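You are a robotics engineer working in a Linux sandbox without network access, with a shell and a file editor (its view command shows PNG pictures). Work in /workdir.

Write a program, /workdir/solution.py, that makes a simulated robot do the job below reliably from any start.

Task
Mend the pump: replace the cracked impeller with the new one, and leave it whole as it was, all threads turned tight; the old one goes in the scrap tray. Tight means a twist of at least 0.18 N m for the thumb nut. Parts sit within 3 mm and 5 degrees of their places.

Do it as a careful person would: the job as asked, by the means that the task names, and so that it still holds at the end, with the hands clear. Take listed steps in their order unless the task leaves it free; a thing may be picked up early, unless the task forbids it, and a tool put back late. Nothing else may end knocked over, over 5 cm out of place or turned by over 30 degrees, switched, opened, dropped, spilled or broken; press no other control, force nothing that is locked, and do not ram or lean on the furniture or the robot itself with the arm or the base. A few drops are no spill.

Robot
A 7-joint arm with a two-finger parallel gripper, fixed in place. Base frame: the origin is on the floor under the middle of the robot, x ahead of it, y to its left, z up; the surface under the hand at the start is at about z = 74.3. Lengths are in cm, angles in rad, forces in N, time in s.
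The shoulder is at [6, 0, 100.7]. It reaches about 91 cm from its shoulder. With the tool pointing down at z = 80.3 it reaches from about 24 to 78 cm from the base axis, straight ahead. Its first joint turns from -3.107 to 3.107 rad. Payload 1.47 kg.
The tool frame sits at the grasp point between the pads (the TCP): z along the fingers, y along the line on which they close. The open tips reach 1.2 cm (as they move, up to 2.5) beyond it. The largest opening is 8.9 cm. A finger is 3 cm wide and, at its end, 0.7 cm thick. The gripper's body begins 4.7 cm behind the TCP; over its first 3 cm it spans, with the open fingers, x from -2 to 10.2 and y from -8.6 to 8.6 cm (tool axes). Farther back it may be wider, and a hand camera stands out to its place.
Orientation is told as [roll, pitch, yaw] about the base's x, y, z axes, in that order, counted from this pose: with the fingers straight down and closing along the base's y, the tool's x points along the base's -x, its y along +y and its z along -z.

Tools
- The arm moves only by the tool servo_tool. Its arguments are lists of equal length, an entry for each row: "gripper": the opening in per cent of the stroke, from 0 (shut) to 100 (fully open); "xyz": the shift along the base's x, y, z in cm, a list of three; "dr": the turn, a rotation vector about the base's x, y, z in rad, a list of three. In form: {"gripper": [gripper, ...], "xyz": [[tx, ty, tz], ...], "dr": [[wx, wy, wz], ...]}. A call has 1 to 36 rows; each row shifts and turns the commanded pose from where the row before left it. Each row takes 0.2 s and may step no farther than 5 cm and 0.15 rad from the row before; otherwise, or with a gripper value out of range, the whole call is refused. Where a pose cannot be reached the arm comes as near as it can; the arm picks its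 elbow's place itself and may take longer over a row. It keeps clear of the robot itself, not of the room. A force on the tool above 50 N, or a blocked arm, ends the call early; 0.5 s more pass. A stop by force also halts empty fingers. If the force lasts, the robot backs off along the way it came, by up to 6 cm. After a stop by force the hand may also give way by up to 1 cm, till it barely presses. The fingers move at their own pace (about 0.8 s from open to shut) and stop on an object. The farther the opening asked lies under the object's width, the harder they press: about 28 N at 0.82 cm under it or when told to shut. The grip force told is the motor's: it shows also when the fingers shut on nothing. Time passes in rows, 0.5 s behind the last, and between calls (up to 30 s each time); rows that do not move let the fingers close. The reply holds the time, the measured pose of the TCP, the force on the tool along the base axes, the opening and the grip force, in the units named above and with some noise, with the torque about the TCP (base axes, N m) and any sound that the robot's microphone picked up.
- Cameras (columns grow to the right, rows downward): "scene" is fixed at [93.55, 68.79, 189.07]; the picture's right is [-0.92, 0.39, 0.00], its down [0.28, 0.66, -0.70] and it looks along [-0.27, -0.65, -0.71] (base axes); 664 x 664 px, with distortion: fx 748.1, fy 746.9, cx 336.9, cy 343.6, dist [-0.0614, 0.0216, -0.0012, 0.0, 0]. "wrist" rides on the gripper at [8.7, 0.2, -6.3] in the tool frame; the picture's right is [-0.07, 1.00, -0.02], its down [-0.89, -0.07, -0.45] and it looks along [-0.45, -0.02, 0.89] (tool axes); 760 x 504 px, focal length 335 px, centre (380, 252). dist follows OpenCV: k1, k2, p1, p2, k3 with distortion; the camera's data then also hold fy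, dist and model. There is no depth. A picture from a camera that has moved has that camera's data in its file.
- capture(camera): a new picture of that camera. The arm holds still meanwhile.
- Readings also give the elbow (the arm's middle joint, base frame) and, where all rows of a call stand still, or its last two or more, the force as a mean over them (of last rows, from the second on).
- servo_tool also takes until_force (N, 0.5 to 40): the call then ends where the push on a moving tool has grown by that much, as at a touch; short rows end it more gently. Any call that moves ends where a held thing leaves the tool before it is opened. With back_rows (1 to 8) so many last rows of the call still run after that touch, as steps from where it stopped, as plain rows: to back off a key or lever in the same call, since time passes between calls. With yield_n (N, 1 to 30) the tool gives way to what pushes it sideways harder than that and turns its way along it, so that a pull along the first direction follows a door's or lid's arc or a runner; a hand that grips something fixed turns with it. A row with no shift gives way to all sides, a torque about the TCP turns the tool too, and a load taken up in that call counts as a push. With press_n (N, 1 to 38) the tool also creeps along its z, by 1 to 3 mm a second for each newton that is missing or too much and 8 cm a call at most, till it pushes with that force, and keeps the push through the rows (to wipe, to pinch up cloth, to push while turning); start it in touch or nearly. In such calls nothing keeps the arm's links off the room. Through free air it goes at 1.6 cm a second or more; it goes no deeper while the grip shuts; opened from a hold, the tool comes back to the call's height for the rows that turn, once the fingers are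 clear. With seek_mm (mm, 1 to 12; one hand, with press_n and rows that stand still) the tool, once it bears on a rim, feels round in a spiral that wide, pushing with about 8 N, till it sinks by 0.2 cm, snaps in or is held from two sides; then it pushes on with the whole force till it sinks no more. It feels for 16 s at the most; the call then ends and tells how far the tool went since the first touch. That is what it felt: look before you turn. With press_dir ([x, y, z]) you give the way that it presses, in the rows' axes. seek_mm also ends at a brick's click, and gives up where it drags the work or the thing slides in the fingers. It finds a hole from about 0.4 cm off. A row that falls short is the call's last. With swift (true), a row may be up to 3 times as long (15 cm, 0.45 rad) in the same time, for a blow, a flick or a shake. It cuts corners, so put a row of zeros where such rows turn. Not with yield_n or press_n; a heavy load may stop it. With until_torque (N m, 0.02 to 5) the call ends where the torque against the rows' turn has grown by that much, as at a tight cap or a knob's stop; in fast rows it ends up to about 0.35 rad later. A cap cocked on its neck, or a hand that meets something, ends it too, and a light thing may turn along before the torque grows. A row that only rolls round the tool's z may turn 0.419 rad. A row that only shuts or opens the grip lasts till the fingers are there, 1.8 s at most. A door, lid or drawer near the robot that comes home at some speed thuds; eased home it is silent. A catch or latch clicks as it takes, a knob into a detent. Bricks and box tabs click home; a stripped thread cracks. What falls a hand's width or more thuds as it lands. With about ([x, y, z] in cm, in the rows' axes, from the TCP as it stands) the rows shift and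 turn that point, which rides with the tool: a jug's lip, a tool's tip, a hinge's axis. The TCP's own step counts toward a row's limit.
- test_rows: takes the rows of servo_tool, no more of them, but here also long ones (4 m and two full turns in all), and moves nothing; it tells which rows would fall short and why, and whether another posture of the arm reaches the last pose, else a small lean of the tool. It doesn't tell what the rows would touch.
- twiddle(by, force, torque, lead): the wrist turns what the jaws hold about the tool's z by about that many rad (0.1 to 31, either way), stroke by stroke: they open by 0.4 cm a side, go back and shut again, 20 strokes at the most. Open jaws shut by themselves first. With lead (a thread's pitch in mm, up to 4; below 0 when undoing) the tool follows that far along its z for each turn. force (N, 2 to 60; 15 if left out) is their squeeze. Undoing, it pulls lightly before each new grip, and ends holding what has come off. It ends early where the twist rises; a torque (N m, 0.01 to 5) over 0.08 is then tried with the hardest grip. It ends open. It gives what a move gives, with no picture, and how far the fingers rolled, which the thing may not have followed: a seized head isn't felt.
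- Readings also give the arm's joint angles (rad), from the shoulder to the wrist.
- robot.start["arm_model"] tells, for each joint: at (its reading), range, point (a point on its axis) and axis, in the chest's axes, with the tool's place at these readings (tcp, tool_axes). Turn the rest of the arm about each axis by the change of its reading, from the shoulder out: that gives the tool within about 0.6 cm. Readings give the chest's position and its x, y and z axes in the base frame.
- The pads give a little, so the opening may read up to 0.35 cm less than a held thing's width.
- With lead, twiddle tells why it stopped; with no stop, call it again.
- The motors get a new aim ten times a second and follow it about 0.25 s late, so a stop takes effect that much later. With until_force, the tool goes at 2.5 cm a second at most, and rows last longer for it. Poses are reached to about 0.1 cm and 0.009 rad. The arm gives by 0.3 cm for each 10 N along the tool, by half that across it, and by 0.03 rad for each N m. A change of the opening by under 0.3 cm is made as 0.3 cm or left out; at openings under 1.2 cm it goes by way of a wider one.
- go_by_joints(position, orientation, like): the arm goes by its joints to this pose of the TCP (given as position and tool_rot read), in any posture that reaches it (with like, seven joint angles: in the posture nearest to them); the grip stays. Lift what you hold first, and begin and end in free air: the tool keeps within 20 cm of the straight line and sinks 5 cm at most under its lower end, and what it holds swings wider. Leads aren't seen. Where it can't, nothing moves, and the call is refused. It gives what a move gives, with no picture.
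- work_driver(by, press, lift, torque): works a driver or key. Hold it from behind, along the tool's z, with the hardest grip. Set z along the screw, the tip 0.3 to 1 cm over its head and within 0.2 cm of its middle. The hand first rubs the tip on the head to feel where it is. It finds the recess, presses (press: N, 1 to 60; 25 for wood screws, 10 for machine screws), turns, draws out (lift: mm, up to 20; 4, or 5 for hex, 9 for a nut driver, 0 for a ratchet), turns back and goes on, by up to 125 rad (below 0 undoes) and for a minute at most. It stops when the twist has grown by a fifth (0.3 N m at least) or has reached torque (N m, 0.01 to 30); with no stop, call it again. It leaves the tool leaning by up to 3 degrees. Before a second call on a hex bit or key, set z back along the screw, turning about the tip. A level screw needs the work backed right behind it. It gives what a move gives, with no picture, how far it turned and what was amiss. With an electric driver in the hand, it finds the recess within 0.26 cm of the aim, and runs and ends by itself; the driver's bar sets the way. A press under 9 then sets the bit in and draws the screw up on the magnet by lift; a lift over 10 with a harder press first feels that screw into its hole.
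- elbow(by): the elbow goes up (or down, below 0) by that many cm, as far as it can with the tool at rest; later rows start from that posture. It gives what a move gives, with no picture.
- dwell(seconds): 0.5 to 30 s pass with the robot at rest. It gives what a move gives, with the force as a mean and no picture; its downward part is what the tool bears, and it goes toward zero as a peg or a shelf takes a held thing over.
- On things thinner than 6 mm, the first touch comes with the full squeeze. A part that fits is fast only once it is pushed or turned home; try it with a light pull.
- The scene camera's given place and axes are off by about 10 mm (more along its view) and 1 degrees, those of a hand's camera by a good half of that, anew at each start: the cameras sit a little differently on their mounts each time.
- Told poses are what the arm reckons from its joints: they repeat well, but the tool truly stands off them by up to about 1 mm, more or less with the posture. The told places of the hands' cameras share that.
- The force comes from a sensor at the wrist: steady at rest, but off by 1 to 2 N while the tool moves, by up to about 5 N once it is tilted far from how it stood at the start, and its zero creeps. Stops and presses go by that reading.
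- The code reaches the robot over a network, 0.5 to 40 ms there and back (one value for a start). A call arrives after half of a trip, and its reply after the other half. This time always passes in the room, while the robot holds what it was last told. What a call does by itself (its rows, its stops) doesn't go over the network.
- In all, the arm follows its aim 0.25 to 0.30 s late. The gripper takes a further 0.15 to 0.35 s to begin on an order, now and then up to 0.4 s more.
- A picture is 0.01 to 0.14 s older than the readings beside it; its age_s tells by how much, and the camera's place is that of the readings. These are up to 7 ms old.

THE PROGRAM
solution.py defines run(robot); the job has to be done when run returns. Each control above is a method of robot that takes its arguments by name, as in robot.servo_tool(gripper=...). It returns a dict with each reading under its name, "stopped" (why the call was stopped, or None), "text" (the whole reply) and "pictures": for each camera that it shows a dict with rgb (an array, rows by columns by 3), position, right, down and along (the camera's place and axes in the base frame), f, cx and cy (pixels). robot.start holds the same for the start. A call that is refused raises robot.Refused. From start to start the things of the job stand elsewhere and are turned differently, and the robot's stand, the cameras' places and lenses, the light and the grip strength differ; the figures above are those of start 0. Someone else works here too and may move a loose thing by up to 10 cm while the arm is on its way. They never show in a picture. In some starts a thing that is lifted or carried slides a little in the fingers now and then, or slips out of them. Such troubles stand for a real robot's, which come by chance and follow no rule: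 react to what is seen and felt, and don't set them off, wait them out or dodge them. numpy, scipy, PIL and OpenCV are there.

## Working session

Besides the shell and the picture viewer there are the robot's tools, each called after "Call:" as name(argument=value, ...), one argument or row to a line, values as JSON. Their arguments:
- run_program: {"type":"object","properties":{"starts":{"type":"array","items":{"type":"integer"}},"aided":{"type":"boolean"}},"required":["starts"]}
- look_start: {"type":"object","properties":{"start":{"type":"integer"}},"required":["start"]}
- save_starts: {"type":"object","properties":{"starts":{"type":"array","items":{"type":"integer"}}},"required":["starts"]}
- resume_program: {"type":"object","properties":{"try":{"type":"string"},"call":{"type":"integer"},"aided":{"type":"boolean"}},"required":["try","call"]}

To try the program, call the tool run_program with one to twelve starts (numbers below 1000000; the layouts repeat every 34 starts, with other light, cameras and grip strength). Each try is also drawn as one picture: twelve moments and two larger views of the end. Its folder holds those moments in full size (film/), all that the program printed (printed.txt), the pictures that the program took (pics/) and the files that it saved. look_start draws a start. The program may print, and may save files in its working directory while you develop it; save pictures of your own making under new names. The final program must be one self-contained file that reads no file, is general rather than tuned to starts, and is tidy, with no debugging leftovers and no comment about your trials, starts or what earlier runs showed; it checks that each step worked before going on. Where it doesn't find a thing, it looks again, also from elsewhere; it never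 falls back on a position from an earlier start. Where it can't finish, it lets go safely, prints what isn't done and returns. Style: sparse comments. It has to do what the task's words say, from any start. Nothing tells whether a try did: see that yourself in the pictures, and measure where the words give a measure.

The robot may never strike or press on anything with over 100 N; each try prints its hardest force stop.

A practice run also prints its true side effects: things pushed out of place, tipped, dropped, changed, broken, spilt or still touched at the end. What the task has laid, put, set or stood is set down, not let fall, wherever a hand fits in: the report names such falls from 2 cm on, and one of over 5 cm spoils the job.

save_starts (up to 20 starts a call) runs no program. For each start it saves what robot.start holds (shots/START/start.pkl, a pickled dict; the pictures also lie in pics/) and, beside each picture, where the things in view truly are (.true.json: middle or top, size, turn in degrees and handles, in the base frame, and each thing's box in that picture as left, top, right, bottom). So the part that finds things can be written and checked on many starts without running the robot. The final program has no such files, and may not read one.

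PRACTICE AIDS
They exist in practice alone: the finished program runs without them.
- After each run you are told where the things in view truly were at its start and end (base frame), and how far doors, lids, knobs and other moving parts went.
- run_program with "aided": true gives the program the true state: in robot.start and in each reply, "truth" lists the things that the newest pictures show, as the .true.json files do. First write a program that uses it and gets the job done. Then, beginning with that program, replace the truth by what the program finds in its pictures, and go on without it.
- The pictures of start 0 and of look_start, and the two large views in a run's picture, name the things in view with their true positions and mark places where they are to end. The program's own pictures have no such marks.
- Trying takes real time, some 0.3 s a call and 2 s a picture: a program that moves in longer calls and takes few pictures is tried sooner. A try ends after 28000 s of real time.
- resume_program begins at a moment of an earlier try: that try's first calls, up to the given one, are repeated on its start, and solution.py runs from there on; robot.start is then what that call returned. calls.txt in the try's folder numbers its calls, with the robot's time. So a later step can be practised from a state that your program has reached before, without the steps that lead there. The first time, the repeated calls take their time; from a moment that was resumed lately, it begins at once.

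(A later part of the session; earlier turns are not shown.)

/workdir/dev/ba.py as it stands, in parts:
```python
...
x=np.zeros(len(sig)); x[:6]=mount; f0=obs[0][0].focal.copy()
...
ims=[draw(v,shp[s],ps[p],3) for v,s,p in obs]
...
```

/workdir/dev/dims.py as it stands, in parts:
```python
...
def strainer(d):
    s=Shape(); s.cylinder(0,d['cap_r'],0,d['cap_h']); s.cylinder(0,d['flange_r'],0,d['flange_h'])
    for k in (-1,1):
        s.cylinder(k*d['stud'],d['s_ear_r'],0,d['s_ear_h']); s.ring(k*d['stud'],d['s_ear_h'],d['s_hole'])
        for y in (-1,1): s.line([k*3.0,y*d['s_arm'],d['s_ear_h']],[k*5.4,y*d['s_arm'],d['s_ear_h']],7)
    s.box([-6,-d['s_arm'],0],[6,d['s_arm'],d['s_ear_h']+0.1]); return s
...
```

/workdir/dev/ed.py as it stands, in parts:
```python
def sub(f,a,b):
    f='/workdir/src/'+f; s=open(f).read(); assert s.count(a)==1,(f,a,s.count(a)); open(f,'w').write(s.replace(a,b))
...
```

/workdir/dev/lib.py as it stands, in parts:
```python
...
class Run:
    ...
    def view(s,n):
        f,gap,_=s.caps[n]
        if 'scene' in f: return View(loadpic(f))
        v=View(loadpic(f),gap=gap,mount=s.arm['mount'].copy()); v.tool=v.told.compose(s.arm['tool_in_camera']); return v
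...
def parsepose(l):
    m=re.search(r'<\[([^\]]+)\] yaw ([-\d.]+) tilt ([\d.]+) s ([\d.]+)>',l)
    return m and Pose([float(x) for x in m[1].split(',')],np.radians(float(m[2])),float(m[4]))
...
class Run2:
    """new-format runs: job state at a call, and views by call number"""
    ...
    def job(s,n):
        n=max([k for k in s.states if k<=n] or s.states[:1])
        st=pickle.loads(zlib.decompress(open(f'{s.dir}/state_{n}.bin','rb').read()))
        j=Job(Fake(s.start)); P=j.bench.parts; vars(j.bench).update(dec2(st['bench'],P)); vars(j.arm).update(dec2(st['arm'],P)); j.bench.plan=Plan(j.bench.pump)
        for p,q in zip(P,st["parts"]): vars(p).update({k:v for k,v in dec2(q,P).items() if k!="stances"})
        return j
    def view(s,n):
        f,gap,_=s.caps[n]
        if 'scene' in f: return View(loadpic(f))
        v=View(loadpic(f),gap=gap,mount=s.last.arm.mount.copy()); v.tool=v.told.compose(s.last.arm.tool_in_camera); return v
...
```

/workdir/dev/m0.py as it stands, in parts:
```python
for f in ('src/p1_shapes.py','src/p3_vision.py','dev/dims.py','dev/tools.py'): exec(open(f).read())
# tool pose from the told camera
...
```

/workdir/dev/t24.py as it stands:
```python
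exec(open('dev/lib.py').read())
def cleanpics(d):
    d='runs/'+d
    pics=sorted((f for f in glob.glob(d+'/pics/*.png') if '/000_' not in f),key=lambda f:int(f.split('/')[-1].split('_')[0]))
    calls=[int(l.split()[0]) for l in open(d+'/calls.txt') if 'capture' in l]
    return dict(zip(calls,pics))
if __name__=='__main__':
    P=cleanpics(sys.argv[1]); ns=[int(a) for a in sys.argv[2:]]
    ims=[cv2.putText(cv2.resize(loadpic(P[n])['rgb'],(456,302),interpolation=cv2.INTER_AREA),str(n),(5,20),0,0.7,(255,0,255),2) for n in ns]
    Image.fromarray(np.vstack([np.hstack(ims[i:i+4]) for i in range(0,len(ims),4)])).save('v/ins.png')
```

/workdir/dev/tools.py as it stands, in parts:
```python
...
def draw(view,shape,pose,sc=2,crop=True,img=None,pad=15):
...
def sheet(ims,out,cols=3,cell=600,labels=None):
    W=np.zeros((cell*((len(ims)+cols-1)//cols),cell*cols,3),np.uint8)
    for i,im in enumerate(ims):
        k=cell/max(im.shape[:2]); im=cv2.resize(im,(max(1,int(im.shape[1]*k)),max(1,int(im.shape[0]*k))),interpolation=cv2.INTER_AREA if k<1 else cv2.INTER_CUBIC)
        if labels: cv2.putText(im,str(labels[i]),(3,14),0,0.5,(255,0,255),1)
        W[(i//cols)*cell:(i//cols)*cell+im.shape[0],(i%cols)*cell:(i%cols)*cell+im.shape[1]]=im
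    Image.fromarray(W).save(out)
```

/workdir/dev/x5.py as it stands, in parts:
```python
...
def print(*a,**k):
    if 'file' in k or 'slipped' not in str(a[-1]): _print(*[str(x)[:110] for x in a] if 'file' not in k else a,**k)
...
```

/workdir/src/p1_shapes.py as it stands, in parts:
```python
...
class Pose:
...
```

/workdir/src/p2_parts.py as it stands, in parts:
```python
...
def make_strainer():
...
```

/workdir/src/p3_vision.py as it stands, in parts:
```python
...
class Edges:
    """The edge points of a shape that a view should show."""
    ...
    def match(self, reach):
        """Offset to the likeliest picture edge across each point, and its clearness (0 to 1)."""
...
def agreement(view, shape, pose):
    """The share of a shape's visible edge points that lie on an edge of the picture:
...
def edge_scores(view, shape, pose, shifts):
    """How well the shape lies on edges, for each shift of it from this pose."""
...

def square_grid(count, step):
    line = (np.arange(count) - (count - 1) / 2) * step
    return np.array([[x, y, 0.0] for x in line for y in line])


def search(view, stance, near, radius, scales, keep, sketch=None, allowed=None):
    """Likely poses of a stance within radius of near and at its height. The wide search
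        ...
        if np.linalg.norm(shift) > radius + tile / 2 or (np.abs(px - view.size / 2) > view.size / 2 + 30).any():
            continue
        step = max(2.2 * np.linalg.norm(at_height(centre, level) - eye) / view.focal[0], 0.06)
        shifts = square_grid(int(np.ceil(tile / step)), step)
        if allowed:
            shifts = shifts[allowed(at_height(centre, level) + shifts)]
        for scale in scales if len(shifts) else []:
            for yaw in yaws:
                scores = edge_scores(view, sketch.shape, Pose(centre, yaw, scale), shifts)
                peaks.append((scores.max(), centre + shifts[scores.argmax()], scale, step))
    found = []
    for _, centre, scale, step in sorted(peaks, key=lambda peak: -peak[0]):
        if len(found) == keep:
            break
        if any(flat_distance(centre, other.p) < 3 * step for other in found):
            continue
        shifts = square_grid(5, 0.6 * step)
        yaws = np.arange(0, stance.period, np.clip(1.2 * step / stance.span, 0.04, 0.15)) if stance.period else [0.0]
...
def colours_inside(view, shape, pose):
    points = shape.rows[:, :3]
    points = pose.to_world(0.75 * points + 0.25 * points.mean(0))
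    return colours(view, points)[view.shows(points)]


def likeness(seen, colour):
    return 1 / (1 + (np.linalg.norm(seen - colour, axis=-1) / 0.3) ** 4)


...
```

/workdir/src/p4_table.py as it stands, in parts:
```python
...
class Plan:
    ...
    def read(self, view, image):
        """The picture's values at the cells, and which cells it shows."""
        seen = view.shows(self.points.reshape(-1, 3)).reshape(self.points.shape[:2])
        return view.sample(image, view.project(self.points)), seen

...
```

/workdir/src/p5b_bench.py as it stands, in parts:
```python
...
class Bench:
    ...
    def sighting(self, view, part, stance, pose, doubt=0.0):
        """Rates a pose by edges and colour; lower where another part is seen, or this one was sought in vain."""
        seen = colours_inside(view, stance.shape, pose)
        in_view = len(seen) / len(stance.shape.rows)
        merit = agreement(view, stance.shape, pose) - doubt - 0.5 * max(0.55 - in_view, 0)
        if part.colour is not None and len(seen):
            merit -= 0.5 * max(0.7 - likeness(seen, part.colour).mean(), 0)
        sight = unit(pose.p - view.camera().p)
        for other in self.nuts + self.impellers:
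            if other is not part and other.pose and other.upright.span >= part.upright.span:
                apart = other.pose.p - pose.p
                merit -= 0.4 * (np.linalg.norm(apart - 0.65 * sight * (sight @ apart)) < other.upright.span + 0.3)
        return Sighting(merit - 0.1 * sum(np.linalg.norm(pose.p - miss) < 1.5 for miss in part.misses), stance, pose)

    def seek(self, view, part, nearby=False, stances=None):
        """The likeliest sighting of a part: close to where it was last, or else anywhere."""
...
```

```bash
cd /workdir && cat dev/tools.py | head -60; cat > dev/t28.py <<'E'
exec(open('dev/lib.py').read())
r=Run2(48,6024); ims=[]
def lineof(n,k):
    i=[i for i,l in enumerate(r.lines) if l.startswith(f'  #{n} capture')][0]; return r.lines[i+k]
for n,k in ((192,2),(317,2),(333,2),(317,1)):
    j=r.job(n); p=j.bench.strainer; pose=parsepose(lineof(n,k)); v=r.view(n)
    ss=[j.bench.sighting(v,p,st,pose) for st in p.stances[2:]]; s=max(ss,key=lambda s:s.merit); print(n,ss)
    e=Edges(v,s.stance.shape,pose); print(len(e.px),len(s.stance.shape.rows),agreement(v,s.stance.shape,pose),p.colour,likeness(colours_inside(v,s.stance.shape,pose),p.colour).mean())
    ims.append(draw(v,s.stance.shape,s.pose))
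sheet(ims,'v/o.png',2,560)
im=np.array(Image.open('v/o.png')); Image.fromarray(im[im.any((1,2))]).save('v/o.png')
Image.fromarray(np.hstack([r.view(192).rgb,r.view(317).rgb])).save('v/o2.png')
E
python3 dev/t28.py
```

```text
import json,glob,sys,os,pickle
from PIL import Image
def loadpic(path):
    d=json.load(open(path[:-4]+'.json')); d['rgb']=np.array(Image.open(path).convert('RGB')); return d
def draw(view,shape,pose,sc=2,crop=True,img=None,pad=15):
    e=Edges(view,shape,pose); off,cl=e.match(2)
    im=cv2.resize(view.rgb,None,fx=sc,fy=sc,interpolation=cv2.INTER_CUBIC) if img is None else img
    for p,o,c in zip(e.px,off,cl):
        good=c*np.exp(-0.5*(o/0.9)**2)
        q=np.round((p+0.5)*sc-0.5).astype(int); cv2.circle(im,tuple(int(x) for x in q),1,(0,255,0) if good>0.5 else (255,0,0),-1)
    if crop and len(e.px):
        lo=np.maximum(e.px.min(0)-pad,0)*sc; hi=(e.px.max(0)+pad)*sc
        im=im[int(lo[1]):int(hi[1]),int(lo[0]):int(hi[0])]
    return im
def sheet(ims,out,cols=3,cell=600,labels=None):
    W=np.zeros((cell*((len(ims)+cols-1)//cols),cell*cols,3),np.uint8)
    for i,im in enumerate(ims):
        k=cell/max(im.shape[:2]); im=cv2.resize(im,(max(1,int(im.shape[1]*k)),max(1,int(im.shape[0]*k))),interpolation=cv2.INTER_AREA if k<1 else cv2.INTER_CUBIC)
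        if labels: cv2.putText(im,str(labels[i]),(3,14),0,0.5,(255,0,255),1)
        W[(i//cols)*cell:(i//cols)*cell+im.shape[0],(i%cols)*cell:(i%cols)*cell+im.shape[1]]=im
    Image.fromarray(W).save(out)
192 [0.64 st1.77 <[35.56, -63.05, 75.07] yaw 151.9 tilt 0.0 s 0.992>, 0.80 st1.77 <[35.56, -63.05, 75.07] yaw 151.9 tilt 0.0 s 0.992>, 0.54 st1.77 <[35.56, -63.05, 75.07] yaw 151.9 tilt 0.0 s 0.992>]
202 380 0.7972999021944644 [ 0.04778272 -0.02042582  0.8562274 ] 0.7551731
317 [0.50 st1.77 <[35.64, -62.82, 75.07] yaw 151.9 tilt 0.0 s 0.992>, 0.68 st1.77 <[35.64, -62.82, 75.07] yaw 151.9 tilt 0.0 s 0.992>, 0.44 st1.77 <[35.64, -62.82, 75.07] yaw 151.9 tilt 0.0 s 0.992>]
235 380 0.6781039427898155 [ 0.04778272 -0.02042582  0.8562274 ] 0.80004853
333 [0.64 st1.77 <[27.5, -55.7, 75.07] yaw -120.0 tilt 0.0 s 0.992>, 0.69 st1.77 <[27.5, -55.7, 75.07] yaw -120.0 tilt 0.0 s 0.992>, 0.62 st1.77 <[27.5, -55.7, 75.07] yaw -120.0 tilt 0.0 s 0.992>]
221 380 0.6861487604299019 [ 0.04778272 -0.02042582  0.8562274 ] 0.838036
317 [0.30 st1.77 <[67.0, -9.19, 74.92] yaw -95.8 tilt 0.0 s 0.992>, 0.22 st1.77 <[67.0, -9.19, 74.92] yaw -95.8 tilt 0.0 s 0.992>, 0.35 st1.77 <[67.0, -9.19, 74.92] yaw -95.8 tilt 0.0 s 0.992>]
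261 380 0.35099559601163677 [ 0.04778272 -0.02042582  0.8562274 ] 0.9906304
```

View /workdir/v/o.png

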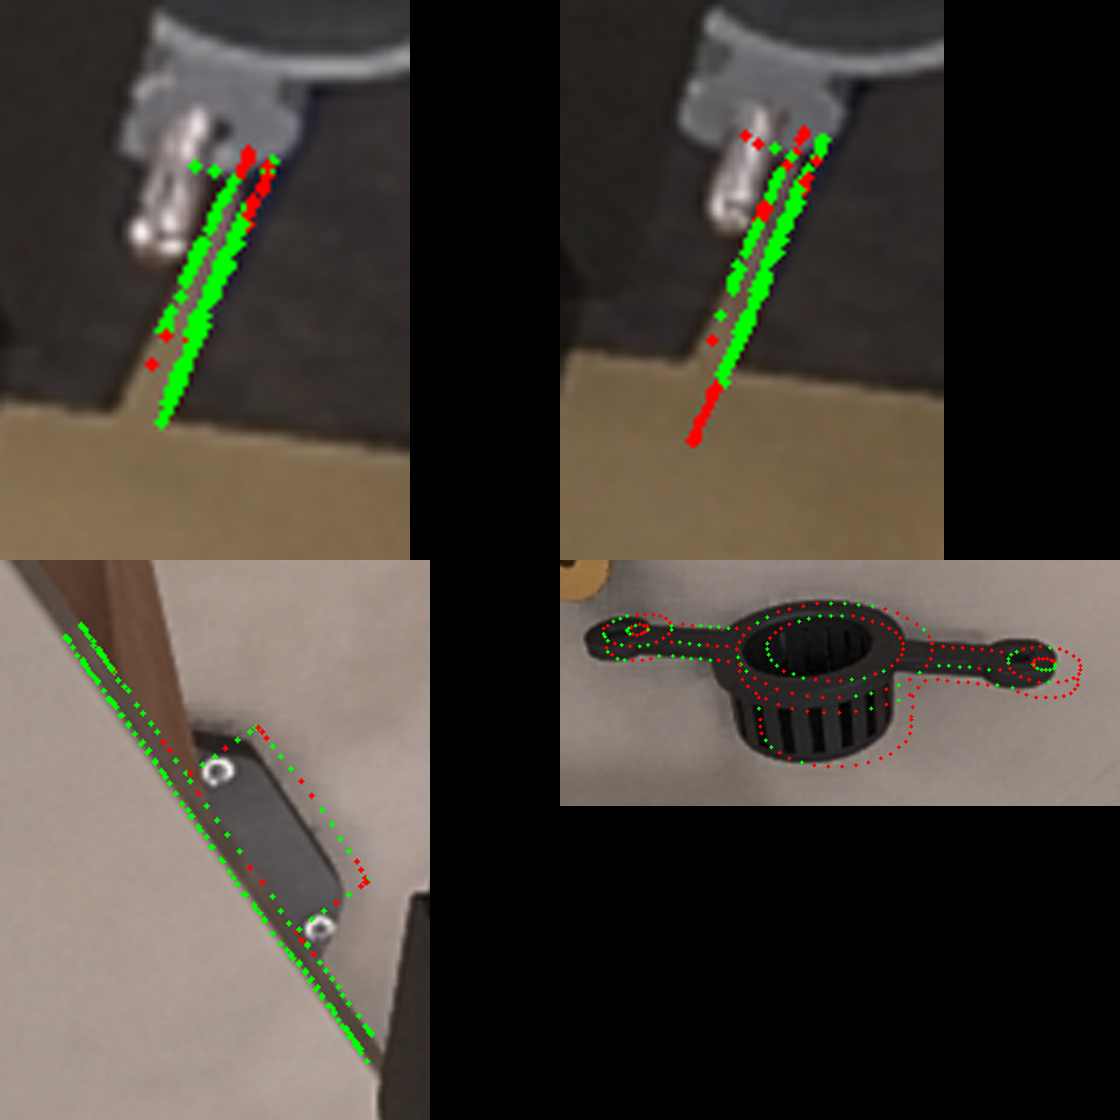

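View /workdir/v/o2.png

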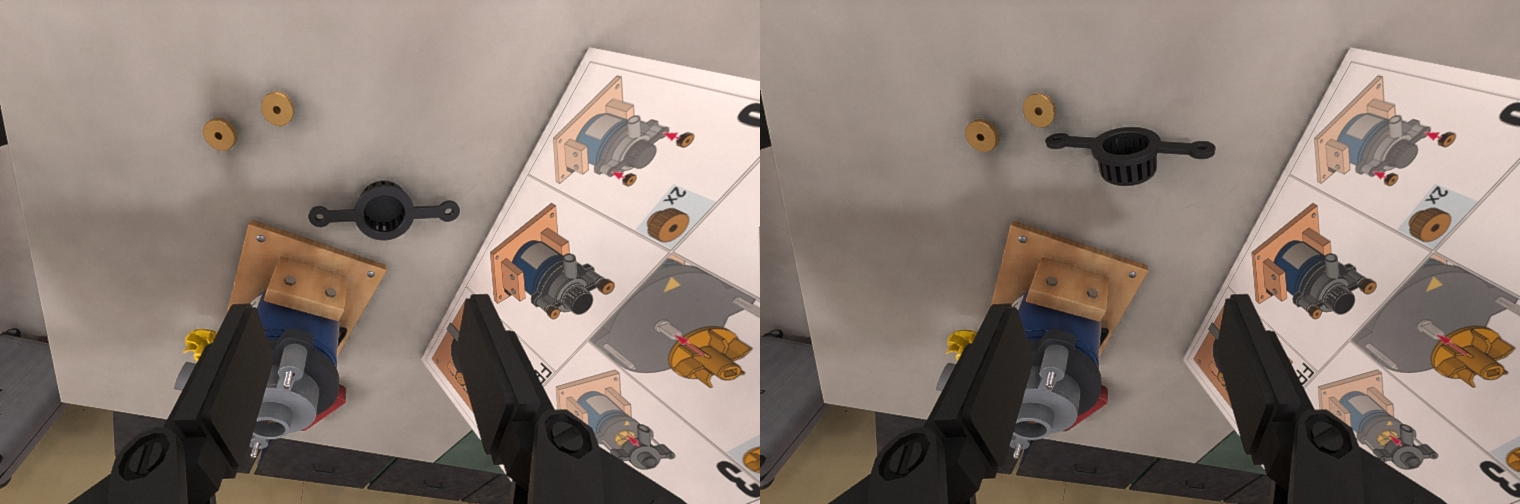

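```bash
cd /workdir && cat > dev/t29.py <<'E'
exec(open('dev/lib.py').read())
from collections import defaultdict
def spread(v,shape,pose):
    n=Edges(v,shape,pose).normal
    return np.linalg.eigvalsh(n.T@n)[0]/max(len(n),1)
for run in (47,48):
    r=Run2(run,6024); st=make_strainer().stances
    for n,(f,g,l) in r.caps.items():
        i=[i for i,x in enumerate(r.lines) if x.startswith(f'  #{n} capture')][0]
        for l in r.lines[i+1:i+3]:
            m=re.search(r'seek +strainer.*= ([-\d.]+) st([\d.]+)',l)
            if m:
                s=[s for s in st if '%.2f'%s.tilt==m[2]][0]; p=parsepose(l)
                print(run,n,m[1],m[2],'TRUE ' if p.p[1]>-20 else 'false',round(spread(r.view(n),s.shape,p),2), 'scene' in f)
E
python3 dev/t29.py | sort -k5,5 -k4,4 -k6,6n | awk '{print $1,$2,$3,$4,$5,$6,$7}' | column -c 200; cat dev/t25.py; ls runs | tail -30
```

```text
exec(open('dev/t24.py').read().replace("__name__=='__main__'","0"))
r=Run2(44,7019); P=cleanpics('043_start7019')
j=r.job(191); p=j.bench.strainer
for n in (190,192,194,198,200):
    v=View(loadpic(P[n]),gap=0,mount=r.last.arm.mount.copy()); v.tool=v.told.compose(r.last.arm.tool_in_camera)
    t=time.time(); s=j.bench.seek(v,p); print(n,s,p.stances.index(s.stance),round(time.time()-t,1))
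041_start5027
042_start6000
042_start6003
042_start6006
042_start6009
042_start6012
042_start6015
042_start6018
042_start6021
042_start6024
042_start6027
042_start6030
042_start6033
043_start7001
043_start7004
043_start7007
043_start7010
043_start7013
043_start7016
043_start7019
043_start7022
043_start7025
043_start7028
043_start7031
043_start7033
044_start7019
045_start7019
046_start7019
047_start6024
048_start6024bash: column: command not found
```

```bash
cd /workdir && cat src/p6_job.py
```

```text
# ---------------------------------------------------------------- the job

TABLE = 74.3             # roughly; it is measured
THREAD = 0.1             # the studs' pitch
TWISTS = (0.27, 0.23)    # N m: aimed at, and made do with where the pads slip; tight is 0.18
PITCHES = (-0.38, 1.12)  # how far the hand can pitch at the table, with its camera down and up

# pitch: about the line on which the fingers close; offset: of the part across the fingers' width
Grip = namedtuple("Grip", "yaw pitch offset", defaults=(0.0, 0.0))


class Job:
    def __init__(self, robot):
        self.robot, self.arm = robot, Arm(robot)
        self.bench = Bench(self.arm.shoulder)

    # ------------------------------------------------------------ getting about

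    @property
    def scale(self):
        return self.bench.scale

    @property
    def work_yaw(self):
        """The hand's yaw at the pump: the fingers close across the line of the studs."""
        pump = self.bench.pump
        return min((pump.yaw, pump.yaw + np.pi), key=lambda yaw: abs(self.arm.roll_at(pump.p, yaw)))

    @property
    def clear_height(self):
        part = self.arm.held
        return self.bench.top + (2 + max(part.in_hand.p[2], 2.5) if part else 7)

    def backed_out(self, tool):
        """The point over everything from which the tool points at where it is."""
        return tool.to_world(UP * (self.clear_height - tool.p[2]) / min(tool.R[2, 2], -0.7))

    def rise_clear(self):
        arm = self.arm
        for _ in range(4):
            point = at_height(self.backed_out(arm.tool), self.clear_height)
            if arm.tool.p[2] > point[2] - 0.6 or not arm.move(arm.pointing_down(point, arm.yaw), step=3.0):
                return
            arm.rows(1.5 * unit(at_height(arm.tool.p - self.bench.pump.p, 0)), until_force=20)
        raise Trouble("the hand is caught")

    def travel(self, point, yaw, height=None):
        """Up, and over everything to above a point, or as far out towards it as is easy to reach."""
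        arm = self.arm
        self.rise_clear()
        point = point - heading(arm.azimuth(point)) * max(flat_distance(point, arm.shoulder) - 70, 0)
        if arm.fly(arm.pointing_down(at_height(point, height or self.clear_height), yaw)):
            raise Mishap("the arm met something on its way")

    def approach(self, target):
        """To a pose, from over everything unless it is at hand; tells whether the hand met something."""
        offset = self.arm.tool.inverse().compose(target)
        if np.hypot(*offset.p[:2]) > 2.5 or np.linalg.norm(rotation_vector(offset.R)) > 0.3:
            self.travel(self.backed_out(target), hand_yaw(target))
        return self.arm.move(target, until_force=6)

    # ------------------------------------------------------------ the survey

    def glimpses(self):
        arm, pictures = self.arm, self.robot.start["pictures"]
        yield View(pictures["wrist"], arm.tool, arm.gap)
        yield View(pictures["scene"])
        for azimuth in (-0.7, -1.4, 0.0, 0.7, 1.4):
            point = at_height(arm.shoulder + 48 * heading(azimuth), TABLE + 40)
            arm.fly(arm.pointing_down(point, arm.yaw_at(point, -2.6)))
            yield arm.look()

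    def spot_pump(self, view, near, radius):
        whole, near = self.bench.whole, at_height(near, TABLE)
        shape = whole.shape
        if radius > 20:
            board = Stance(shape.only(shape.rows[:, 2] == BOARD[2]), np.pi)
            poses = search(view, whole, near, radius, (0.95, 1.0, 1.05), 10, sketch=board)
        else:
            poses = search(view, whole, near, radius, np.arange(0.86, 1.15, 0.02), 3)
        poses = [fit([view], shape, pose, [1, 1, 1.5, 0.015, 0.015, 0.1, 0.04]) for pose in poses]
        best = max(poses, key=lambda pose: agreement(view, shape, pose), default=None)
        return turned_right(view, whole, best) if best and agreement(view, shape, best) > SURE else None

    def find_pump(self):
        arm = self.arm
        for view in self.glimpses():
            pose = self.spot_pump(view, np.zeros(3), 85)
            if pose:
                arm.fly(arm.pointing_down(at_height(pose.p, TABLE + 32), arm.yaw_at(pose.p, -2.5)))
                view = arm.look()
                pose = self.spot_pump(view, pose.p, 9)
            if pose:
                self.bench.pump = pose
                return view
        raise Trouble("the pump is not to be seen")

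    def measure_pump(self):
        """Measures the pump together with the wrist camera's mount; gives the views that it took."""
        arm, bench = self.arm, self.bench
        views = [self.find_pump()]
        for roll in (-2.5, -1.2, 0.0, 1.3, 2.6):
            self.travel(bench.pump.p, arm.yaw_at(bench.pump.p, roll), bench.top + 8)
            views.append(arm.look())
        views += islice(self.lookouts(), 2)
        sightings = [(view, self.spot_pump(view, bench.pump.p, 3)) for view in views]
        sightings = [(view, pose) for view, pose in sightings if pose]
        for _, pose in sightings:
            alike = [(view, other) for view, other in sightings if abs(wrap(other.yaw - pose.yaw)) < 0.2]
            if len(alike) >= 5:
                break
        else:
            raise Mishap("the pump could not be measured")
        spread, mount_spread = [2, 2, 2, 0, 0, 0.1, 0.1], [0.6] * 3 + [0.012] * 3
        pose = reconcile(alike, bench.whole.shape, spread, mount_spread)
        bench.pump = fit(views, bench.whole.shape, pose, spread, (4, 3, 3, 2, 2, 2), mount_spread)
        return views

    def feel_height(self):
        """Level pictures can't tell the camera's height from the pump's; a touch can."""
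        arm, bench = self.arm, self.bench
        self.travel(bench.pump.p, self.work_yaw)
        arm.jaws(0)
        if not arm.rise(-8, step=0.25, until_force=2.5):
            raise Mishap("the pump's top is not where it was seen")
        error = arm.tool.p[2] - finger_reach(0) - bench.top
        arm.rise(3)
        bench.pump = bench.pump.shifted(UP * error)
        arm.mount[:3] -= error * arm.tool_in_camera.R[:, 2]

    def survey(self):
        views = self.measure_pump()[::-1]
        self.feel_height()
        self.bench.take_stock(views)
        self.locate_tray(views)
        view = self.locate(self.bench.new, views)
        self.bench.note_colour(self.bench.new, [view])

    # ------------------------------------------------------------ finding loose things

    def lookouts(self, near=None):
        """Views of the table: first from over a pose, then from places round the pump."""
        arm, pump = self.arm, self.bench.pump
        if near:
            first = np.clip(arm.roll, -2.4, 2.4)
            for roll in (first, first + 2.1, first - 2.1):
                self.travel(near.p, arm.yaw_at(near.p, np.clip(wrap(roll), -Arm.ROLL, Arm.ROLL)), self.bench.top + 7)
                yield arm.look()
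        outward = heading(arm.azimuth(pump.p))
        for along, across, roll in ((-17, -15, 2.7), (-17, 15, -2.7), (-9, 18, 0), (-9, -18, 0),
                                    (-3, -22, 1.6), (-3, 22, -1.6), (2, 0, 0)):
            point = pump.p + along * outward + across * np.cross(UP, outward)
            self.travel(point, arm.yaw_at(point, roll), self.bench.table + 36)
            yield arm.look()

    def locate_tray(self, views=()):
        """Finds the tray; gives the view that shows it."""
        for view in chain(views, self.lookouts(self.bench.tray)):
            if self.bench.find_tray(view):
                return view
        raise Trouble("the scrap tray is not to be seen")

    def locate(self, part, views=()):
        """Finds a loose part, where it was last or anywhere; gives the view that shows it."""
        bench, best, shown = self.bench, Sighting(), None
        for view in chain(views, self.lookouts(part.pose)):
            seen = bench.seek(view, part, True, [part.stance]) if part.pose else Sighting()
            if seen.merit < PLAIN:
                seen = bench.seek(view, part)
            if seen.merit > best.merit:
                best, shown = seen, view
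            if best.merit > PLAIN:
                break
        if best.merit < LIKELY:
            raise Trouble(f"the {part.name} is not to be seen")
        bench.believe(part, best)
        return shown

    # ------------------------------------------------------------ taking a part

    def opening_for(self, part):
        return part.stance.width * self.scale + (1.1 if part in self.bench.nuts else 1.5)

    def grip_pose(self, part, grip, back=0.0):
        """The tool's pose for a grip on a part, with the fingers' corners just clear of its support."""
        stance = part.stance
        point, width = part.pose.to_world(stance.handle + UP * stance.tips), stance.width * self.scale
        turned = self.arm.pointing_down(point + UP * 3, grip.yaw).R @ turn([0, grip.pitch, 0])
        dip = abs(turned[2, 0]) * 1.5 + turned[2, 0] * grip.offset + abs(turned[2, 1]) * (width / 2 + 1.2)
        point = point + UP * max(dip + 0.12 - stance.tips * self.scale, 0)
        return Pose(point - turned @ [grip.offset, 0, finger_reach(width) + back], turned)

    def over(self, part, grip, by):
        return self.grip_pose(part, grip, (part.stance.height - part.stance.tips) * self.scale + by)
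```

```bash
cd /workdir && python3 dev/t29.py | sort -k5,5 -k4,4 -k6,6n | awk '{print $2,$3,$4,$5,$6}' | paste - - - - - -
```

```text
208 0.57 0.00 TRUE 0.19	288 0.85 0.00 TRUE 0.36	163 0.83 0.00 TRUE 0.37	163 0.83 0.00 TRUE 0.37	268 0.83 0.00 TRUE 0.37	288 0.85 0.00 TRUE 0.37
268 0.84 0.00 TRUE 0.39	354 0.84 0.00 TRUE 0.39	397 0.83 0.00 TRUE 0.4	166 0.74 0.00 TRUE 0.45	272 0.83 0.00 TRUE 0.45	291 0.73 0.00 TRUE 0.45
358 0.83 0.00 TRUE 0.45	166 0.74 0.00 TRUE 0.45	272 0.75 0.00 TRUE 0.45	291 0.73 0.00 TRUE 0.45	401 0.82 0.00 TRUE 0.45	215 0.71 1.77 TRUE 0.09
268 0.18 1.77 TRUE 0.09	192 0.19 1.77 TRUE 0.11	359 0.75 1.77 TRUE 0.13	213 0.57 1.77 TRUE 0.27	213 0.59 1.77 TRUE 0.27	251 0.61 1.77 TRUE 0.27
337 0.61 1.77 TRUE 0.27	380 0.62 1.77 TRUE 0.27	192 0.62 1.77 TRUE 0.29	318 0.56 1.77 TRUE 0.29	318 0.64 1.77 TRUE 0.29	317 0.57 1.77 TRUE 0.29
219 0.49 1.77 TRUE 0.31	225 0.51 1.77 TRUE 0.31	231 0.51 1.77 TRUE 0.31	383 0.59 1.77 TRUE 0.31	195 0.57 1.77 TRUE 0.32	222 0.51 1.77 TRUE 0.32
228 0.52 1.77 TRUE 0.32	234 0.51 1.77 TRUE 0.32	254 0.54 1.77 TRUE 0.32	321 0.55 1.77 TRUE 0.32	340 0.52 1.77 TRUE 0.32	363 0.49 1.77 TRUE 0.32
232 0.78 3.14 TRUE 0.42	251 0.79 3.14 TRUE 0.42	210 0.63 3.14 TRUE 0.46	214 0.65 3.14 TRUE 0.48	235 0.56 3.14 TRUE 0.48	254 0.57 3.14 TRUE 0.48
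359 -0.49 1.77 false 0.0	317 0.68 1.77 false 0.02	192 0.80 1.77 false 0.03	329 0.34 1.77 false 0.05	204 0.38 1.77 false 0.06	331 0.52 1.77 false 0.06
340 0.36 1.77 false 0.06	351 0.36 1.77 false 0.06	206 0.48 1.77 false 0.07	331 0.53 1.77 false 0.07	333 0.69 1.77 false 0.07	342 0.47 1.77 false 0.07
342 0.56 1.77 false 0.07	353 0.58 1.77 false 0.07	206 0.57 1.77 false 0.08	333 0.55 1.77 false 0.08	353 0.49 1.77 false 0.08	344 0.36 1.77 false 0.09
344 0.61 1.77 false 0.09	208 0.51 1.77 false 0.1	348 0.15 1.77 false 0.1	355 0.48 1.77 false 0.1	355 0.51 1.77 false 0.1	357 0.50 1.77 false 0.11
201 0.21 1.77 false 0.12	326 0.21 1.77 false 0.12	337 0.20 1.77 false 0.13	321 0.52 1.77 false 0.14	196 0.47 1.77 false 0.16	340 0.09 1.77 false 0.26
204 0.10 1.77 false 0.27	329 0.09 1.77 false 0.27	351 0.11 1.77 false 0.27	357 0.24 1.77 false 0.31	210 0.26 1.77 false 0.33	
```

```bash
cd /workdir && cat src/p6b_job.py
```

```text
    def grip_yaws(self, part):
        all_round = np.arange(12) * np.pi / 6
        if not part.stance.period or part in self.bench.impellers and part.stance is part.upright:
            yaws = self.handy_yaw(part) + all_round
        elif part in self.bench.nuts:
            yaws = part.pose.yaw + all_round
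        else:
            yaws = part.pose.yaw + np.array([0, np.pi])
        return [yaw for yaw in yaws if abs(self.arm.roll_at(part.pose.p, yaw)) < Arm.ROLL + 0.15]

    def handy_yaw(self, part):
        """The hand's yaw on a loose part that comes to the working yaw at the pump."""
        if part.stance is part.upright and part.stance.period:
            return self.work_yaw + part.pose.yaw - self.bench.home(part).yaw
        return self.work_yaw

    def choose_grip(self, part, failed):
        """The squarest and roomiest grip on a loose part, unlike those that failed; None if none has room."""
        arm, bench, stance = self.arm, self.bench, part.stance
        pitches = (0, 0.15, -0.15, 0.3, -0.3, 0.45, -0.45, 0.6)
        offsets = (0, 0.45, -0.45, 0.9, -0.9, 1.3, -1.3) if part in bench.nuts else (0, 0.6, -0.6)
        grips = [Grip(*values) for values in product(self.grip_yaws(part), pitches, offsets)]
        tools = [self.grip_pose(part, grip) for grip in grips]
        cost = bench.crowding(part, tools, self.opening_for(part))
        cost[cost > 2] = np.inf
        point, reach = part.pose.to_world(stance.handle + UP * stance.tips), finger_reach(stance.width * self.scale)
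        handy = self.handy_yaw(part)
        for i, (grip, tool) in enumerate(zip(grips, tools)):
            shallow = tool.to_local(point)[2] - reach
            cost[i] += 2 * abs(grip.pitch) + 0.4 * abs(grip.offset) + 1.5 * shallow + 10 * (not arm.reaches(tool))
            cost[i] += 0.04 * stance.span * abs(wrap(grip.yaw - handy))
            if stance.tilt and stance.period:
                cost[i] += 2.5 * abs(np.sin(grip.yaw - part.pose.yaw))
            for other in failed:
                cost[i] += 2 * np.exp(-4 * wrap(grip.yaw - other.yaw) ** 2 - 25 * (grip.pitch - other.pitch) ** 2)
        return grips[cost.argmin()] if cost.min() < np.inf else None

    def hover(self, part, grip):
        """Brings the open fingers just over a part; tells whether they got there."""
        self.arm.jaws(self.opening_for(part))
        return not self.approach(self.over(part, grip, 1.0))

    def look_closely(self, part):
        """From just over a part, sees how it lies; tells whether it is there."""
        seen = self.bench.seek(self.arm.look(), part, nearby=True)
        if seen.merit > LIKELY:
            self.bench.believe(part, seen)
        return seen.merit > LIKELY

    def come_over(self, part, failed):
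        """Finds a loose part and brings the fingers just over it; gives the grip that they are set for."""
        self.locate(part)
        for attempt in range(10):
            stance, pose, grip = part.stance, part.pose, self.choose_grip(part, failed)
            if grip and not self.hover(part, grip):
                failed.append(grip)
                self.locate(part)
            elif not (grip and self.look_closely(part)):
                part.misses.append(pose.p)
                self.locate(part)
            elif flat_distance(pose.to_world(stance.handle), part.pose.to_world(part.stance.handle)) < 1:
                alike = min(stance.period / len(stance.aliases), np.pi)
                turned = wrap(part.pose.yaw - pose.yaw, alike) if alike else 0.0
                if part.stance.tilt == stance.tilt and abs(turned) < 0.15:
                    return grip._replace(yaw=grip.yaw + turned)
                # Seen along its axis a nut's stance stays in doubt, but any grip will lift it.
                if part in self.bench.nuts and attempt > 2:
                    return grip
        raise Trouble(f"the hand can't get at the {part.name}")

    def close_on(self, part, grip):
        """From just over a part, takes it; tells whether the fingers hold it."""
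        arm, target = self.arm, self.grip_pose(part, grip)
        arm.settle(self.over(part, grip, 0.4), 0.1)
        if not arm.move(target, step=0.3, until_force=4):
            arm.settle(target)
        elif arm.tool.p[2] - target.p[2] < 0.45:
            arm.rise(0.15)
        else:
            return False
        return self.shut_on(part)

    def shut_on(self, part):
        arm = self.arm
        arm.jaws(0)
        if not 0.5 < arm.gap / (part.stance.width * self.scale) < 1.2:
            arm.jaws(self.opening_for(part))
            return False
        pose = part.pose if part.stance.period else part.pose.spun(arm.yaw - part.pose.yaw)
        held = arm.tool.inverse().compose(pose)
        # The pads set the part's axis square to the line on which they close.
        squaring = turn(np.cross(held.R[:, 2], unit(held.R[:, 2] * [1, 0, 1])))
        arm.held, part.in_hand = part, held.swung(squaring, UP * (finger_reach(arm.gap) - 0.5))
        return True

    def check_grip(self, part):
        """Sees how the part sits in the fingers now; tells whether it was made out."""
        view = self.arm.look()
        pose = find_in_hand(view, part.stance, view.tool.compose(part.in_hand))
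        if pose:
            part.in_hand = view.tool.inverse().compose(pose)
        return bool(pose)

    def is_square(self, part):
        """Whether the part is so held that it can be fitted."""
        tilt = np.pi - part.in_hand.tilt
        if part.stance is not part.upright:
            return False
        if part in self.bench.nuts:
            return tilt < 0.1
        tool = self.seat_pose(part)
        return tilt < 0.2 and abs(self.arm.roll_at(tool.p, hand_yaw(tool))) < Arm.ROLL + 0.2

    def check_square(self, part):
        if not (self.check_grip(part) and self.is_square(part)):
            raise Mishap(f"the {part.name} has shifted in the fingers")

    def pick(self, part, to_fit):
        """Finds a part and takes it up; upright and squarely, if it is to be fitted."""
        failed = []
        for _ in range(12):
            grip = self.come_over(part, failed)
            if self.bench.is_home(part):
                self.unseat(part)
            elif to_fit and not failed and self.can_turn(part):
                if not self.turn_over(part):
                    failed.append(Grip(part.pose.yaw, PITCHES[1]))
                continue
            elif self.close_on(part, grip):
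                self.arm.rise(0.6, step=0.4)
                self.back_off(3)
            else:
                failed.append(grip)
                continue
            if not to_fit or self.is_square(part):
                return
            self.park(part)
            failed.clear()
        raise Trouble(f"the {part.name} could not be picked up")

    # ------------------------------------------------------------ righting a toppled part

    def turning_yaws(self, point):
        """The yaws at which the hand pitches across the arm, where the wrist is freest."""
        return [self.arm.yaw_at(point, side * np.pi / 2 + more) for side in (-1, 1) for more in (0, 0.25, -0.25)]

    def turning_poses(self, part, pose):
        """The tool's poses for taking a toppled part pitched one way, and laying it down pitched the other."""
        stance, width = part.stance, part.stance.width * self.scale
        lay = PITCHES[0] - 0.085 * max(min(stance.span, stance.sweep) - 1.5, 0)
        take, margin = min(PITCHES[1], lay + stance.tilt), 0.17 * width
        pivot = np.array([margin - 1.5, 0, finger_reach(width) - margin])
        low = max(stance.waist * self.scale, 0.15 + margin * (np.sin(take) + np.cos(take)))
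        poses = []
        for pitch, height in ((take, low), (lay, stance.sweep * self.scale)):
            turned = yaw_matrix(pose.yaw) @ TOOL_DOWN @ turn([0, pitch, 0])
            poses.append(Pose(pose.to_world(stance.handle) + height * UP - turned @ pivot, turned))
        return poses

    def turning_cost(self, part, poses):
        arm = self.arm
        tools = [tool for pose in poses for tool in self.turning_poses(part, pose)]
        cost = self.bench.crowding(part, tools, self.opening_for(part))
        cost += [10 * (not arm.reaches(tool)) for tool in tools]
        askew = np.array([abs(abs(arm.roll_at(pose.p, pose.yaw)) - np.pi / 2) for pose in poses])
        return cost.reshape(-1, 2).max(1) + 3 * np.maximum(askew - 0.3, 0)

    def can_turn(self, part):
        """Whether the part is toppled and has room to be turned where it lies."""
        if part.stance is part.upright:
            return False
        yaws = [part.pose.yaw] if part.stance.period else self.turning_yaws(part.pose.p)
        poses = [part.pose.spun(yaw - part.pose.yaw) for yaw in yaws]
        cost = self.turning_cost(part, poses)
        part.pose = poses[cost.argmin()]
        return cost.min() < 0.8 and part.pose.p[2] < self.bench.table + 0.3

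    def turn_over(self, part):
        """Turns a toppled part by up to a quarter turn towards upright; tells whether it did."""
        arm, stance = self.arm, part.stance
        take, lay = self.turning_poses(part, part.pose)
        self.travel(take.p, part.pose.yaw)
        if arm.move(take.shifted(UP * (stance.height + 2)), until_force=12):
            return False
        arm.settle(take.shifted(UP * (stance.height + 0.5)), 0.1)
        if arm.touch(stance.height + 1.0, 4):
            arm.rise(0.15)
        if arm.tool.p[2] - take.p[2] > 0.5 or not self.shut_on(part):
            arm.rise(stance.height + 2)
            return False
        arm.rise(stance.sweep + 1, step=0.7)
        arm.move(lay.shifted(UP * 2), step=0.5)
        arm.touch(3 + stance.sweep / 4)
        left = stance.tilt - arm.tool.compose(part.in_hand).tilt
        point = at_height(arm.tool.compose(part.in_hand).to_world(UP * stance.waist), part.pose.p[2])
        arm.jaws(self.opening_for(part))
        part.stance = min(part.stances, key=lambda other: abs(other.tilt - left))
        part.pose = Pose(point, part.pose.yaw, self.scale)
        arm.rise(stance.span + 2.5, step=0.5)
        return True

    # ------------------------------------------------------------ setting a part down

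    def carrying(self, part, point, yaw):
        """The tool's pose for holding a part level at a point, leaning only where the reach needs it."""
        turned = Pose(point, yaw_matrix(yaw) @ TOOL_DOWN).compose(part.in_hand).yaw
        tool = Pose(point, turned, self.scale).compose(part.in_hand.inverse())
        return tool.swung(self.arm.pointing_down(tool.p, 0.0).R @ TOOL_DOWN, point)

    def lowest(self, part, tool):
        foot = tool.compose(part.in_hand).to_world(part.stance.shape.rows[:, :3] * [1, 1, 0])
        return min(foot[:, 2].min(), tool.to_world(hand_points(self.arm.gap))[:, 2].min())

    def placing_cost(self, part, tools):
        cost = self.bench.crowding(part, tools, self.opening_for(part))
        for i, tool in enumerate(tools):
            yaw = hand_yaw(tool)
            cost[i] += 0.05 * abs(wrap(yaw - self.work_yaw))
            cost[i] += 10 * (abs(self.arm.roll_at(tool.p, yaw)) > Arm.ROLL - 0.1)
        return cost

    def choose_spot(self, part, shunned):
        """A bare place for the held part and the hand's yaw there; for a toppled one, with room to turn it."""
        bench, upright = self.bench, part.stance is part.upright
        points, room = bench.open_spots(part, shunned)
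        level_yaws = self.work_yaw + np.arange(8) * np.pi / 4
        spots = [(point, yaw) for point in points for yaw in (level_yaws if upright else self.turning_yaws(point))]
        tools = [self.carrying(part, point, yaw) for point, yaw in spots]
        poses = [tool.compose(part.in_hand) for tool in tools]
        outlines = np.array([pose.to_world(part.stance.shape.rows[::6, :3]) for pose in poses])
        cost = bench.plan.lookup(bench.spot_cost, np.array([point for point, _ in spots]))
        cost += 2 * np.maximum(2.5 - bench.plan.lookup(room, outlines).min(1), 0) + self.placing_cost(part, tools)
        if not upright:
            cost += 2 * self.turning_cost(part, poses)
        return spots[cost.argmin()]

    def back_off(self, by):
        self.arm.move(self.arm.tool.shifted(-by * self.arm.tool.R[:, 2]), step=0.7)

    def let_go(self, part):
        arm = self.arm
        pose = arm.tool.compose(part.in_hand)
        part.pose = Pose(pose.p, pose.yaw, self.scale)
        arm.jaws(self.opening_for(part))
        self.back_off(finger_reach(arm.gap) - part.in_hand.to_world(UP * part.stance.height)[2] + 1)

    def set_down(self, part, point, yaw, slack):
        """Lowers the part till it stands; keeps hold of it if it meets something more than slack too soon."""
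        arm = self.arm
        self.travel(self.backed_out(self.carrying(part, point, yaw)), yaw)
        self.check_grip(part)
        target = self.carrying(part, point, yaw)
        above = target.shifted(UP * (point[2] + 1.2 - self.lowest(part, target)))
        if (arm.move(above, until_force=5) or arm.touch(3.5)) and self.lowest(part, arm.tool) - point[2] < slack:
            self.let_go(part)
            return True
        return False

    def park(self, part):
        shunned = []
        for slack in (0.6, 0.6, 1.2, 2.0):
            point, yaw = self.choose_spot(part, shunned)
            if self.set_down(part, point, yaw, slack):
                return
            shunned.append(point)
        raise Trouble(f"the {part.name} could not be set down")

    def free_hand(self):
        part = self.arm.held
        if part:
            part.pose = self.arm.tool.compose(part.in_hand)
            if self.bench.is_home(part):
                self.let_go(part)
            else:
                self.park(part)
```

```bash
cd /workdir && cat > /tmp/e.py <<'E'
exec(open('/workdir/dev/ed.py').read())
sub('src/p3_vision.py','''def square_grid(count, step):''','''def edge_on(view, stance, pose):
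    """How nearly a long, toppled thing shrinks to straight lines (0 to 1), which any slit would match."""
    if not stance.tilt or stance.span < 4:
        return 0.0
    normal = Edges(view, stance.shape, pose).normal
    return max(1 - 5 * np.linalg.eigvalsh(normal.T @ normal)[0] / max(len(normal), 1), 0.0)


def square_grid(count, step):''')
sub('src/p3_vision.py','''                scores = edge_scores(view, sketch.shape, Pose(centre, yaw, scale), shifts)
''','''                pose = Pose(centre, yaw, scale)
                scores = edge_scores(view, sketch.shape, pose, shifts) * (1 - 0.8 * edge_on(view, stance, pose))
''')
sub('src/p5b_bench.py','''        merit = agreement(view, stance.shape, pose) - doubt - 0.5 * max(0.55 - in_view, 0)
''','''        doubt += 0.5 * (max(0.55 - in_view, 0) + edge_on(view, stance, pose))
        merit = agreement(view, stance.shape, pose) - doubt
''')
E
cat dev/ed.py; python3 /tmp/e.py
cat > dev/t30.py <<'E'
exec(open('dev/lib.py').read())
from multiprocessing import Pool
def one(a):
    run,n=a; r=R[run]; j=r.job(n); p=j.bench.strainer; p.misses=[]; v=r.view(n)
    t=time.time(); s=j.bench.seek(v,p); return run,n,repr(s),round(time.time()-t,1)
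R={48:Run2(48,6024),47:Run2(47,6024)}
L=[(48,n) for n in (192,204,206,208,210,317,329,331,333,340,342,344,353,355,357,359,380)]+[(47,n) for n in (192,213,215,251,318,337)]
with Pool(4) as P:
    for x in P.imap(one,L): print(*x)
E
nproc; OMP_NUM_THREADS=1 python3 dev/t30.py; python3 dev/t25.py
```

```text
def sub(f,a,b):
    f='/workdir/src/'+f; s=open(f).read(); assert s.count(a)==1,(f,a,s.count(a)); open(f,'w').write(s.replace(a,b))
def between(f,a,b,new):
    f='/workdir/src/'+f; s=open(f).read(); i=s.index(a); k=s.index(b,i+1); open(f,'w').write(s[:i]+new+s[k:])
2
48 192 0.80 st1.77 <[35.56, -63.05, 75.07] yaw 151.9 tilt 0.0 s 0.992> 63.3
48 204 0.38 st1.77 <[58.7, -66.72, 75.07] yaw 59.1 tilt 0.0 s 0.992> 34.6
48 206 0.59 st1.77 <[37.09, -61.28, 75.07] yaw -120.7 tilt 0.0 s 0.992> 75.3
48 208 0.57 st0.00 <[67.14, -13.49, 75.07] yaw 179.7 tilt 0.0 s 0.992> 90.4
48 210 0.63 st3.14 <[67.32, -14.01, 75.07] yaw 174.9 tilt 0.0 s 0.992> 98.4
48 317 0.68 st1.77 <[35.64, -62.82, 75.07] yaw 151.9 tilt 0.0 s 0.992> 118.6
48 329 0.34 st1.77 <[58.44, -66.34, 75.07] yaw 59.6 tilt 0.0 s 0.992> 39.9
48 331 0.59 st1.77 <[38.44, -62.0, 75.07] yaw -120.4 tilt 0.0 s 0.992> 69.8
48 333 0.69 st1.77 <[27.5, -55.7, 75.07] yaw -120.0 tilt 0.0 s 0.992> 85.6
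48 340 0.36 st1.77 <[51.35, -62.36, 75.07] yaw 59.1 tilt 0.0 s 0.992> 46.0
48 342 0.56 st1.77 <[23.45, -53.42, 75.07] yaw -120.4 tilt 0.0 s 0.992> 94.6
48 344 0.61 st1.77 <[20.03, -51.51, 75.07] yaw -121.1 tilt 0.0 s 0.992> 74.5
48 353 0.58 st1.77 <[74.66, -43.23, 75.07] yaw -86.4 tilt 0.0 s 0.992> 93.9
48 355 0.51 st1.77 <[25.59, -54.62, 75.18] yaw -127.4 tilt 28.5 s 0.992> 61.0
48 357 0.50 st1.77 <[60.91, -28.56, 92.79] yaw -99.5 tilt 5.3 s 0.992> 93.8
48 359 0.75 st1.77 <[66.29, -9.01, 75.07] yaw -92.7 tilt 0.0 s 0.992> 89.5
48 380 0.62 st1.77 <[44.83, -8.7, 75.06] yaw -116.0 tilt 0.0 s 0.992> 120.3
47 192 0.77 st1.77 <[35.8, -62.82, 75.07] yaw 152.0 tilt 0.0 s 0.992> 66.8
47 213 0.44 st3.14 <[34.85, -58.01, 75.07] yaw 127.2 tilt 0.0 s 0.992> 119.8
47 215 0.75 st1.77 <[44.66, -8.53, 75.07] yaw -115.7 tilt 0.0 s 0.992> 110.2
47 251 0.50 st1.77 <[76.9, -43.48, 75.18] yaw 39.8 tilt 5.1 s 0.992> 118.5
47 318 0.72 st1.77 <[35.43, -63.13, 75.07] yaw 151.8 tilt 0.0 s 0.992> 97.4
47 337 0.48 st1.77 <[77.19, -43.77, 75.21] yaw 40.1 tilt 5.6 s 0.992> 61.0
Still running in the background as job /tmp/bash_jobs.1000/7742e6859e94 (pid 12067).Traceback (most recent call last):
  File "/tmp/e.py", line 2, in <module>
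    sub('src/p3_vision.py','''def square_grid(count, step):''','''def edge_on(view, stance, pose):
    ~~~^^^^^^^^^^^^^^^^^^^^^^^^^^^^^^^^^^^^^^^^^^^^^^^^^^^^^^^^^^^^^^^^^^^^^^^^^^^^^^^^^^^^^^^^^^^
        """How nearly a long, toppled thing shrinks to straight lines (0 to 1), which any slit would match."""
        ^^^^^^^^^^^^^^^^^^^^^^^^^^^^^^^^^^^^^^^^^^^^^^^^^^^^^^^^^^^^^^^^^^^^^^^^^^^^^^^^^^^^^^^^^^^^^^^^^^^^^^
    ...<5 lines>...
    
    
    def square_grid(count, step):''')
    ^^^^^^^^^^^^^^^^^^^^^^^^^^^^^^^^^
  File "<string>", line 2, in sub
FileNotFoundError: [Errno 2] No such file or directory: '/workdir/src/src/p3_vision.py'
```

```bash
cd /workdir && kill -- -$(cat /tmp/bash_jobs.1000/7742e6859e94/pid) 2>/dev/null; sed -i "s#'src/p#'p#" /tmp/e.py && python3 /tmp/e.py && sed -i 's/Pool(4)/Pool(2)/; s/(192,204,206,208,210,317,329,331,333,340,342,344,353,355,357,359,380)/(192,206,317,333,353,357,359)/' dev/t30.py && OMP_NUM_THREADS=1 python3 dev/t30.py
```

```text
48 192 0.71 st3.14 <[67.4, -13.6, 75.06] yaw 175.4 tilt 0.0 s 0.992> 73.5
48 206 0.36 st0.00 <[52.89, -33.59, 89.72] yaw 32.5 tilt 0.0 s 0.992> 39.3
48 317 0.57 st1.77 <[67.0, -9.19, 74.93] yaw -95.8 tilt 16.5 s 0.992> 76.1
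48 333 0.38 st1.77 <[27.5, -55.7, 75.07] yaw -120.0 tilt 0.0 s 0.992> 51.8
48 353 0.35 st0.00 <[74.65, -36.26, 75.07] yaw 50.1 tilt 0.0 s 0.992> 65.0
48 357 0.36 st3.14 <[47.3, -25.95, 87.2] yaw 116.0 tilt 0.0 s 0.992> 54.0
48 359 0.58 st1.77 <[66.29, -9.01, 75.07] yaw -92.7 tilt 0.0 s 0.992> 48.6
47 192 0.60 st1.77 <[67.08, -9.37, 75.06] yaw -97.5 tilt 0.0 s 0.992> 76.2
47 213 0.55 st1.77 <[44.58, -8.5, 75.07] yaw -113.5 tilt 0.0 s 0.992> 76.3
47 215 0.52 st1.77 <[44.7, -8.54, 75.06] yaw -115.7 tilt 0.0 s 0.992> 65.8
47 251 0.54 st1.77 <[44.3, -8.51, 75.06] yaw -116.7 tilt 0.0 s 0.992> 74.0
47 318 0.61 st1.77 <[66.77, -9.18, 75.06] yaw -88.6 tilt 0.0 s 0.992> 74.7
47 337 0.54 st1.77 <[44.74, -8.54, 75.06] yaw -118.1 tilt 0.0 s 0.992> 73.2
```

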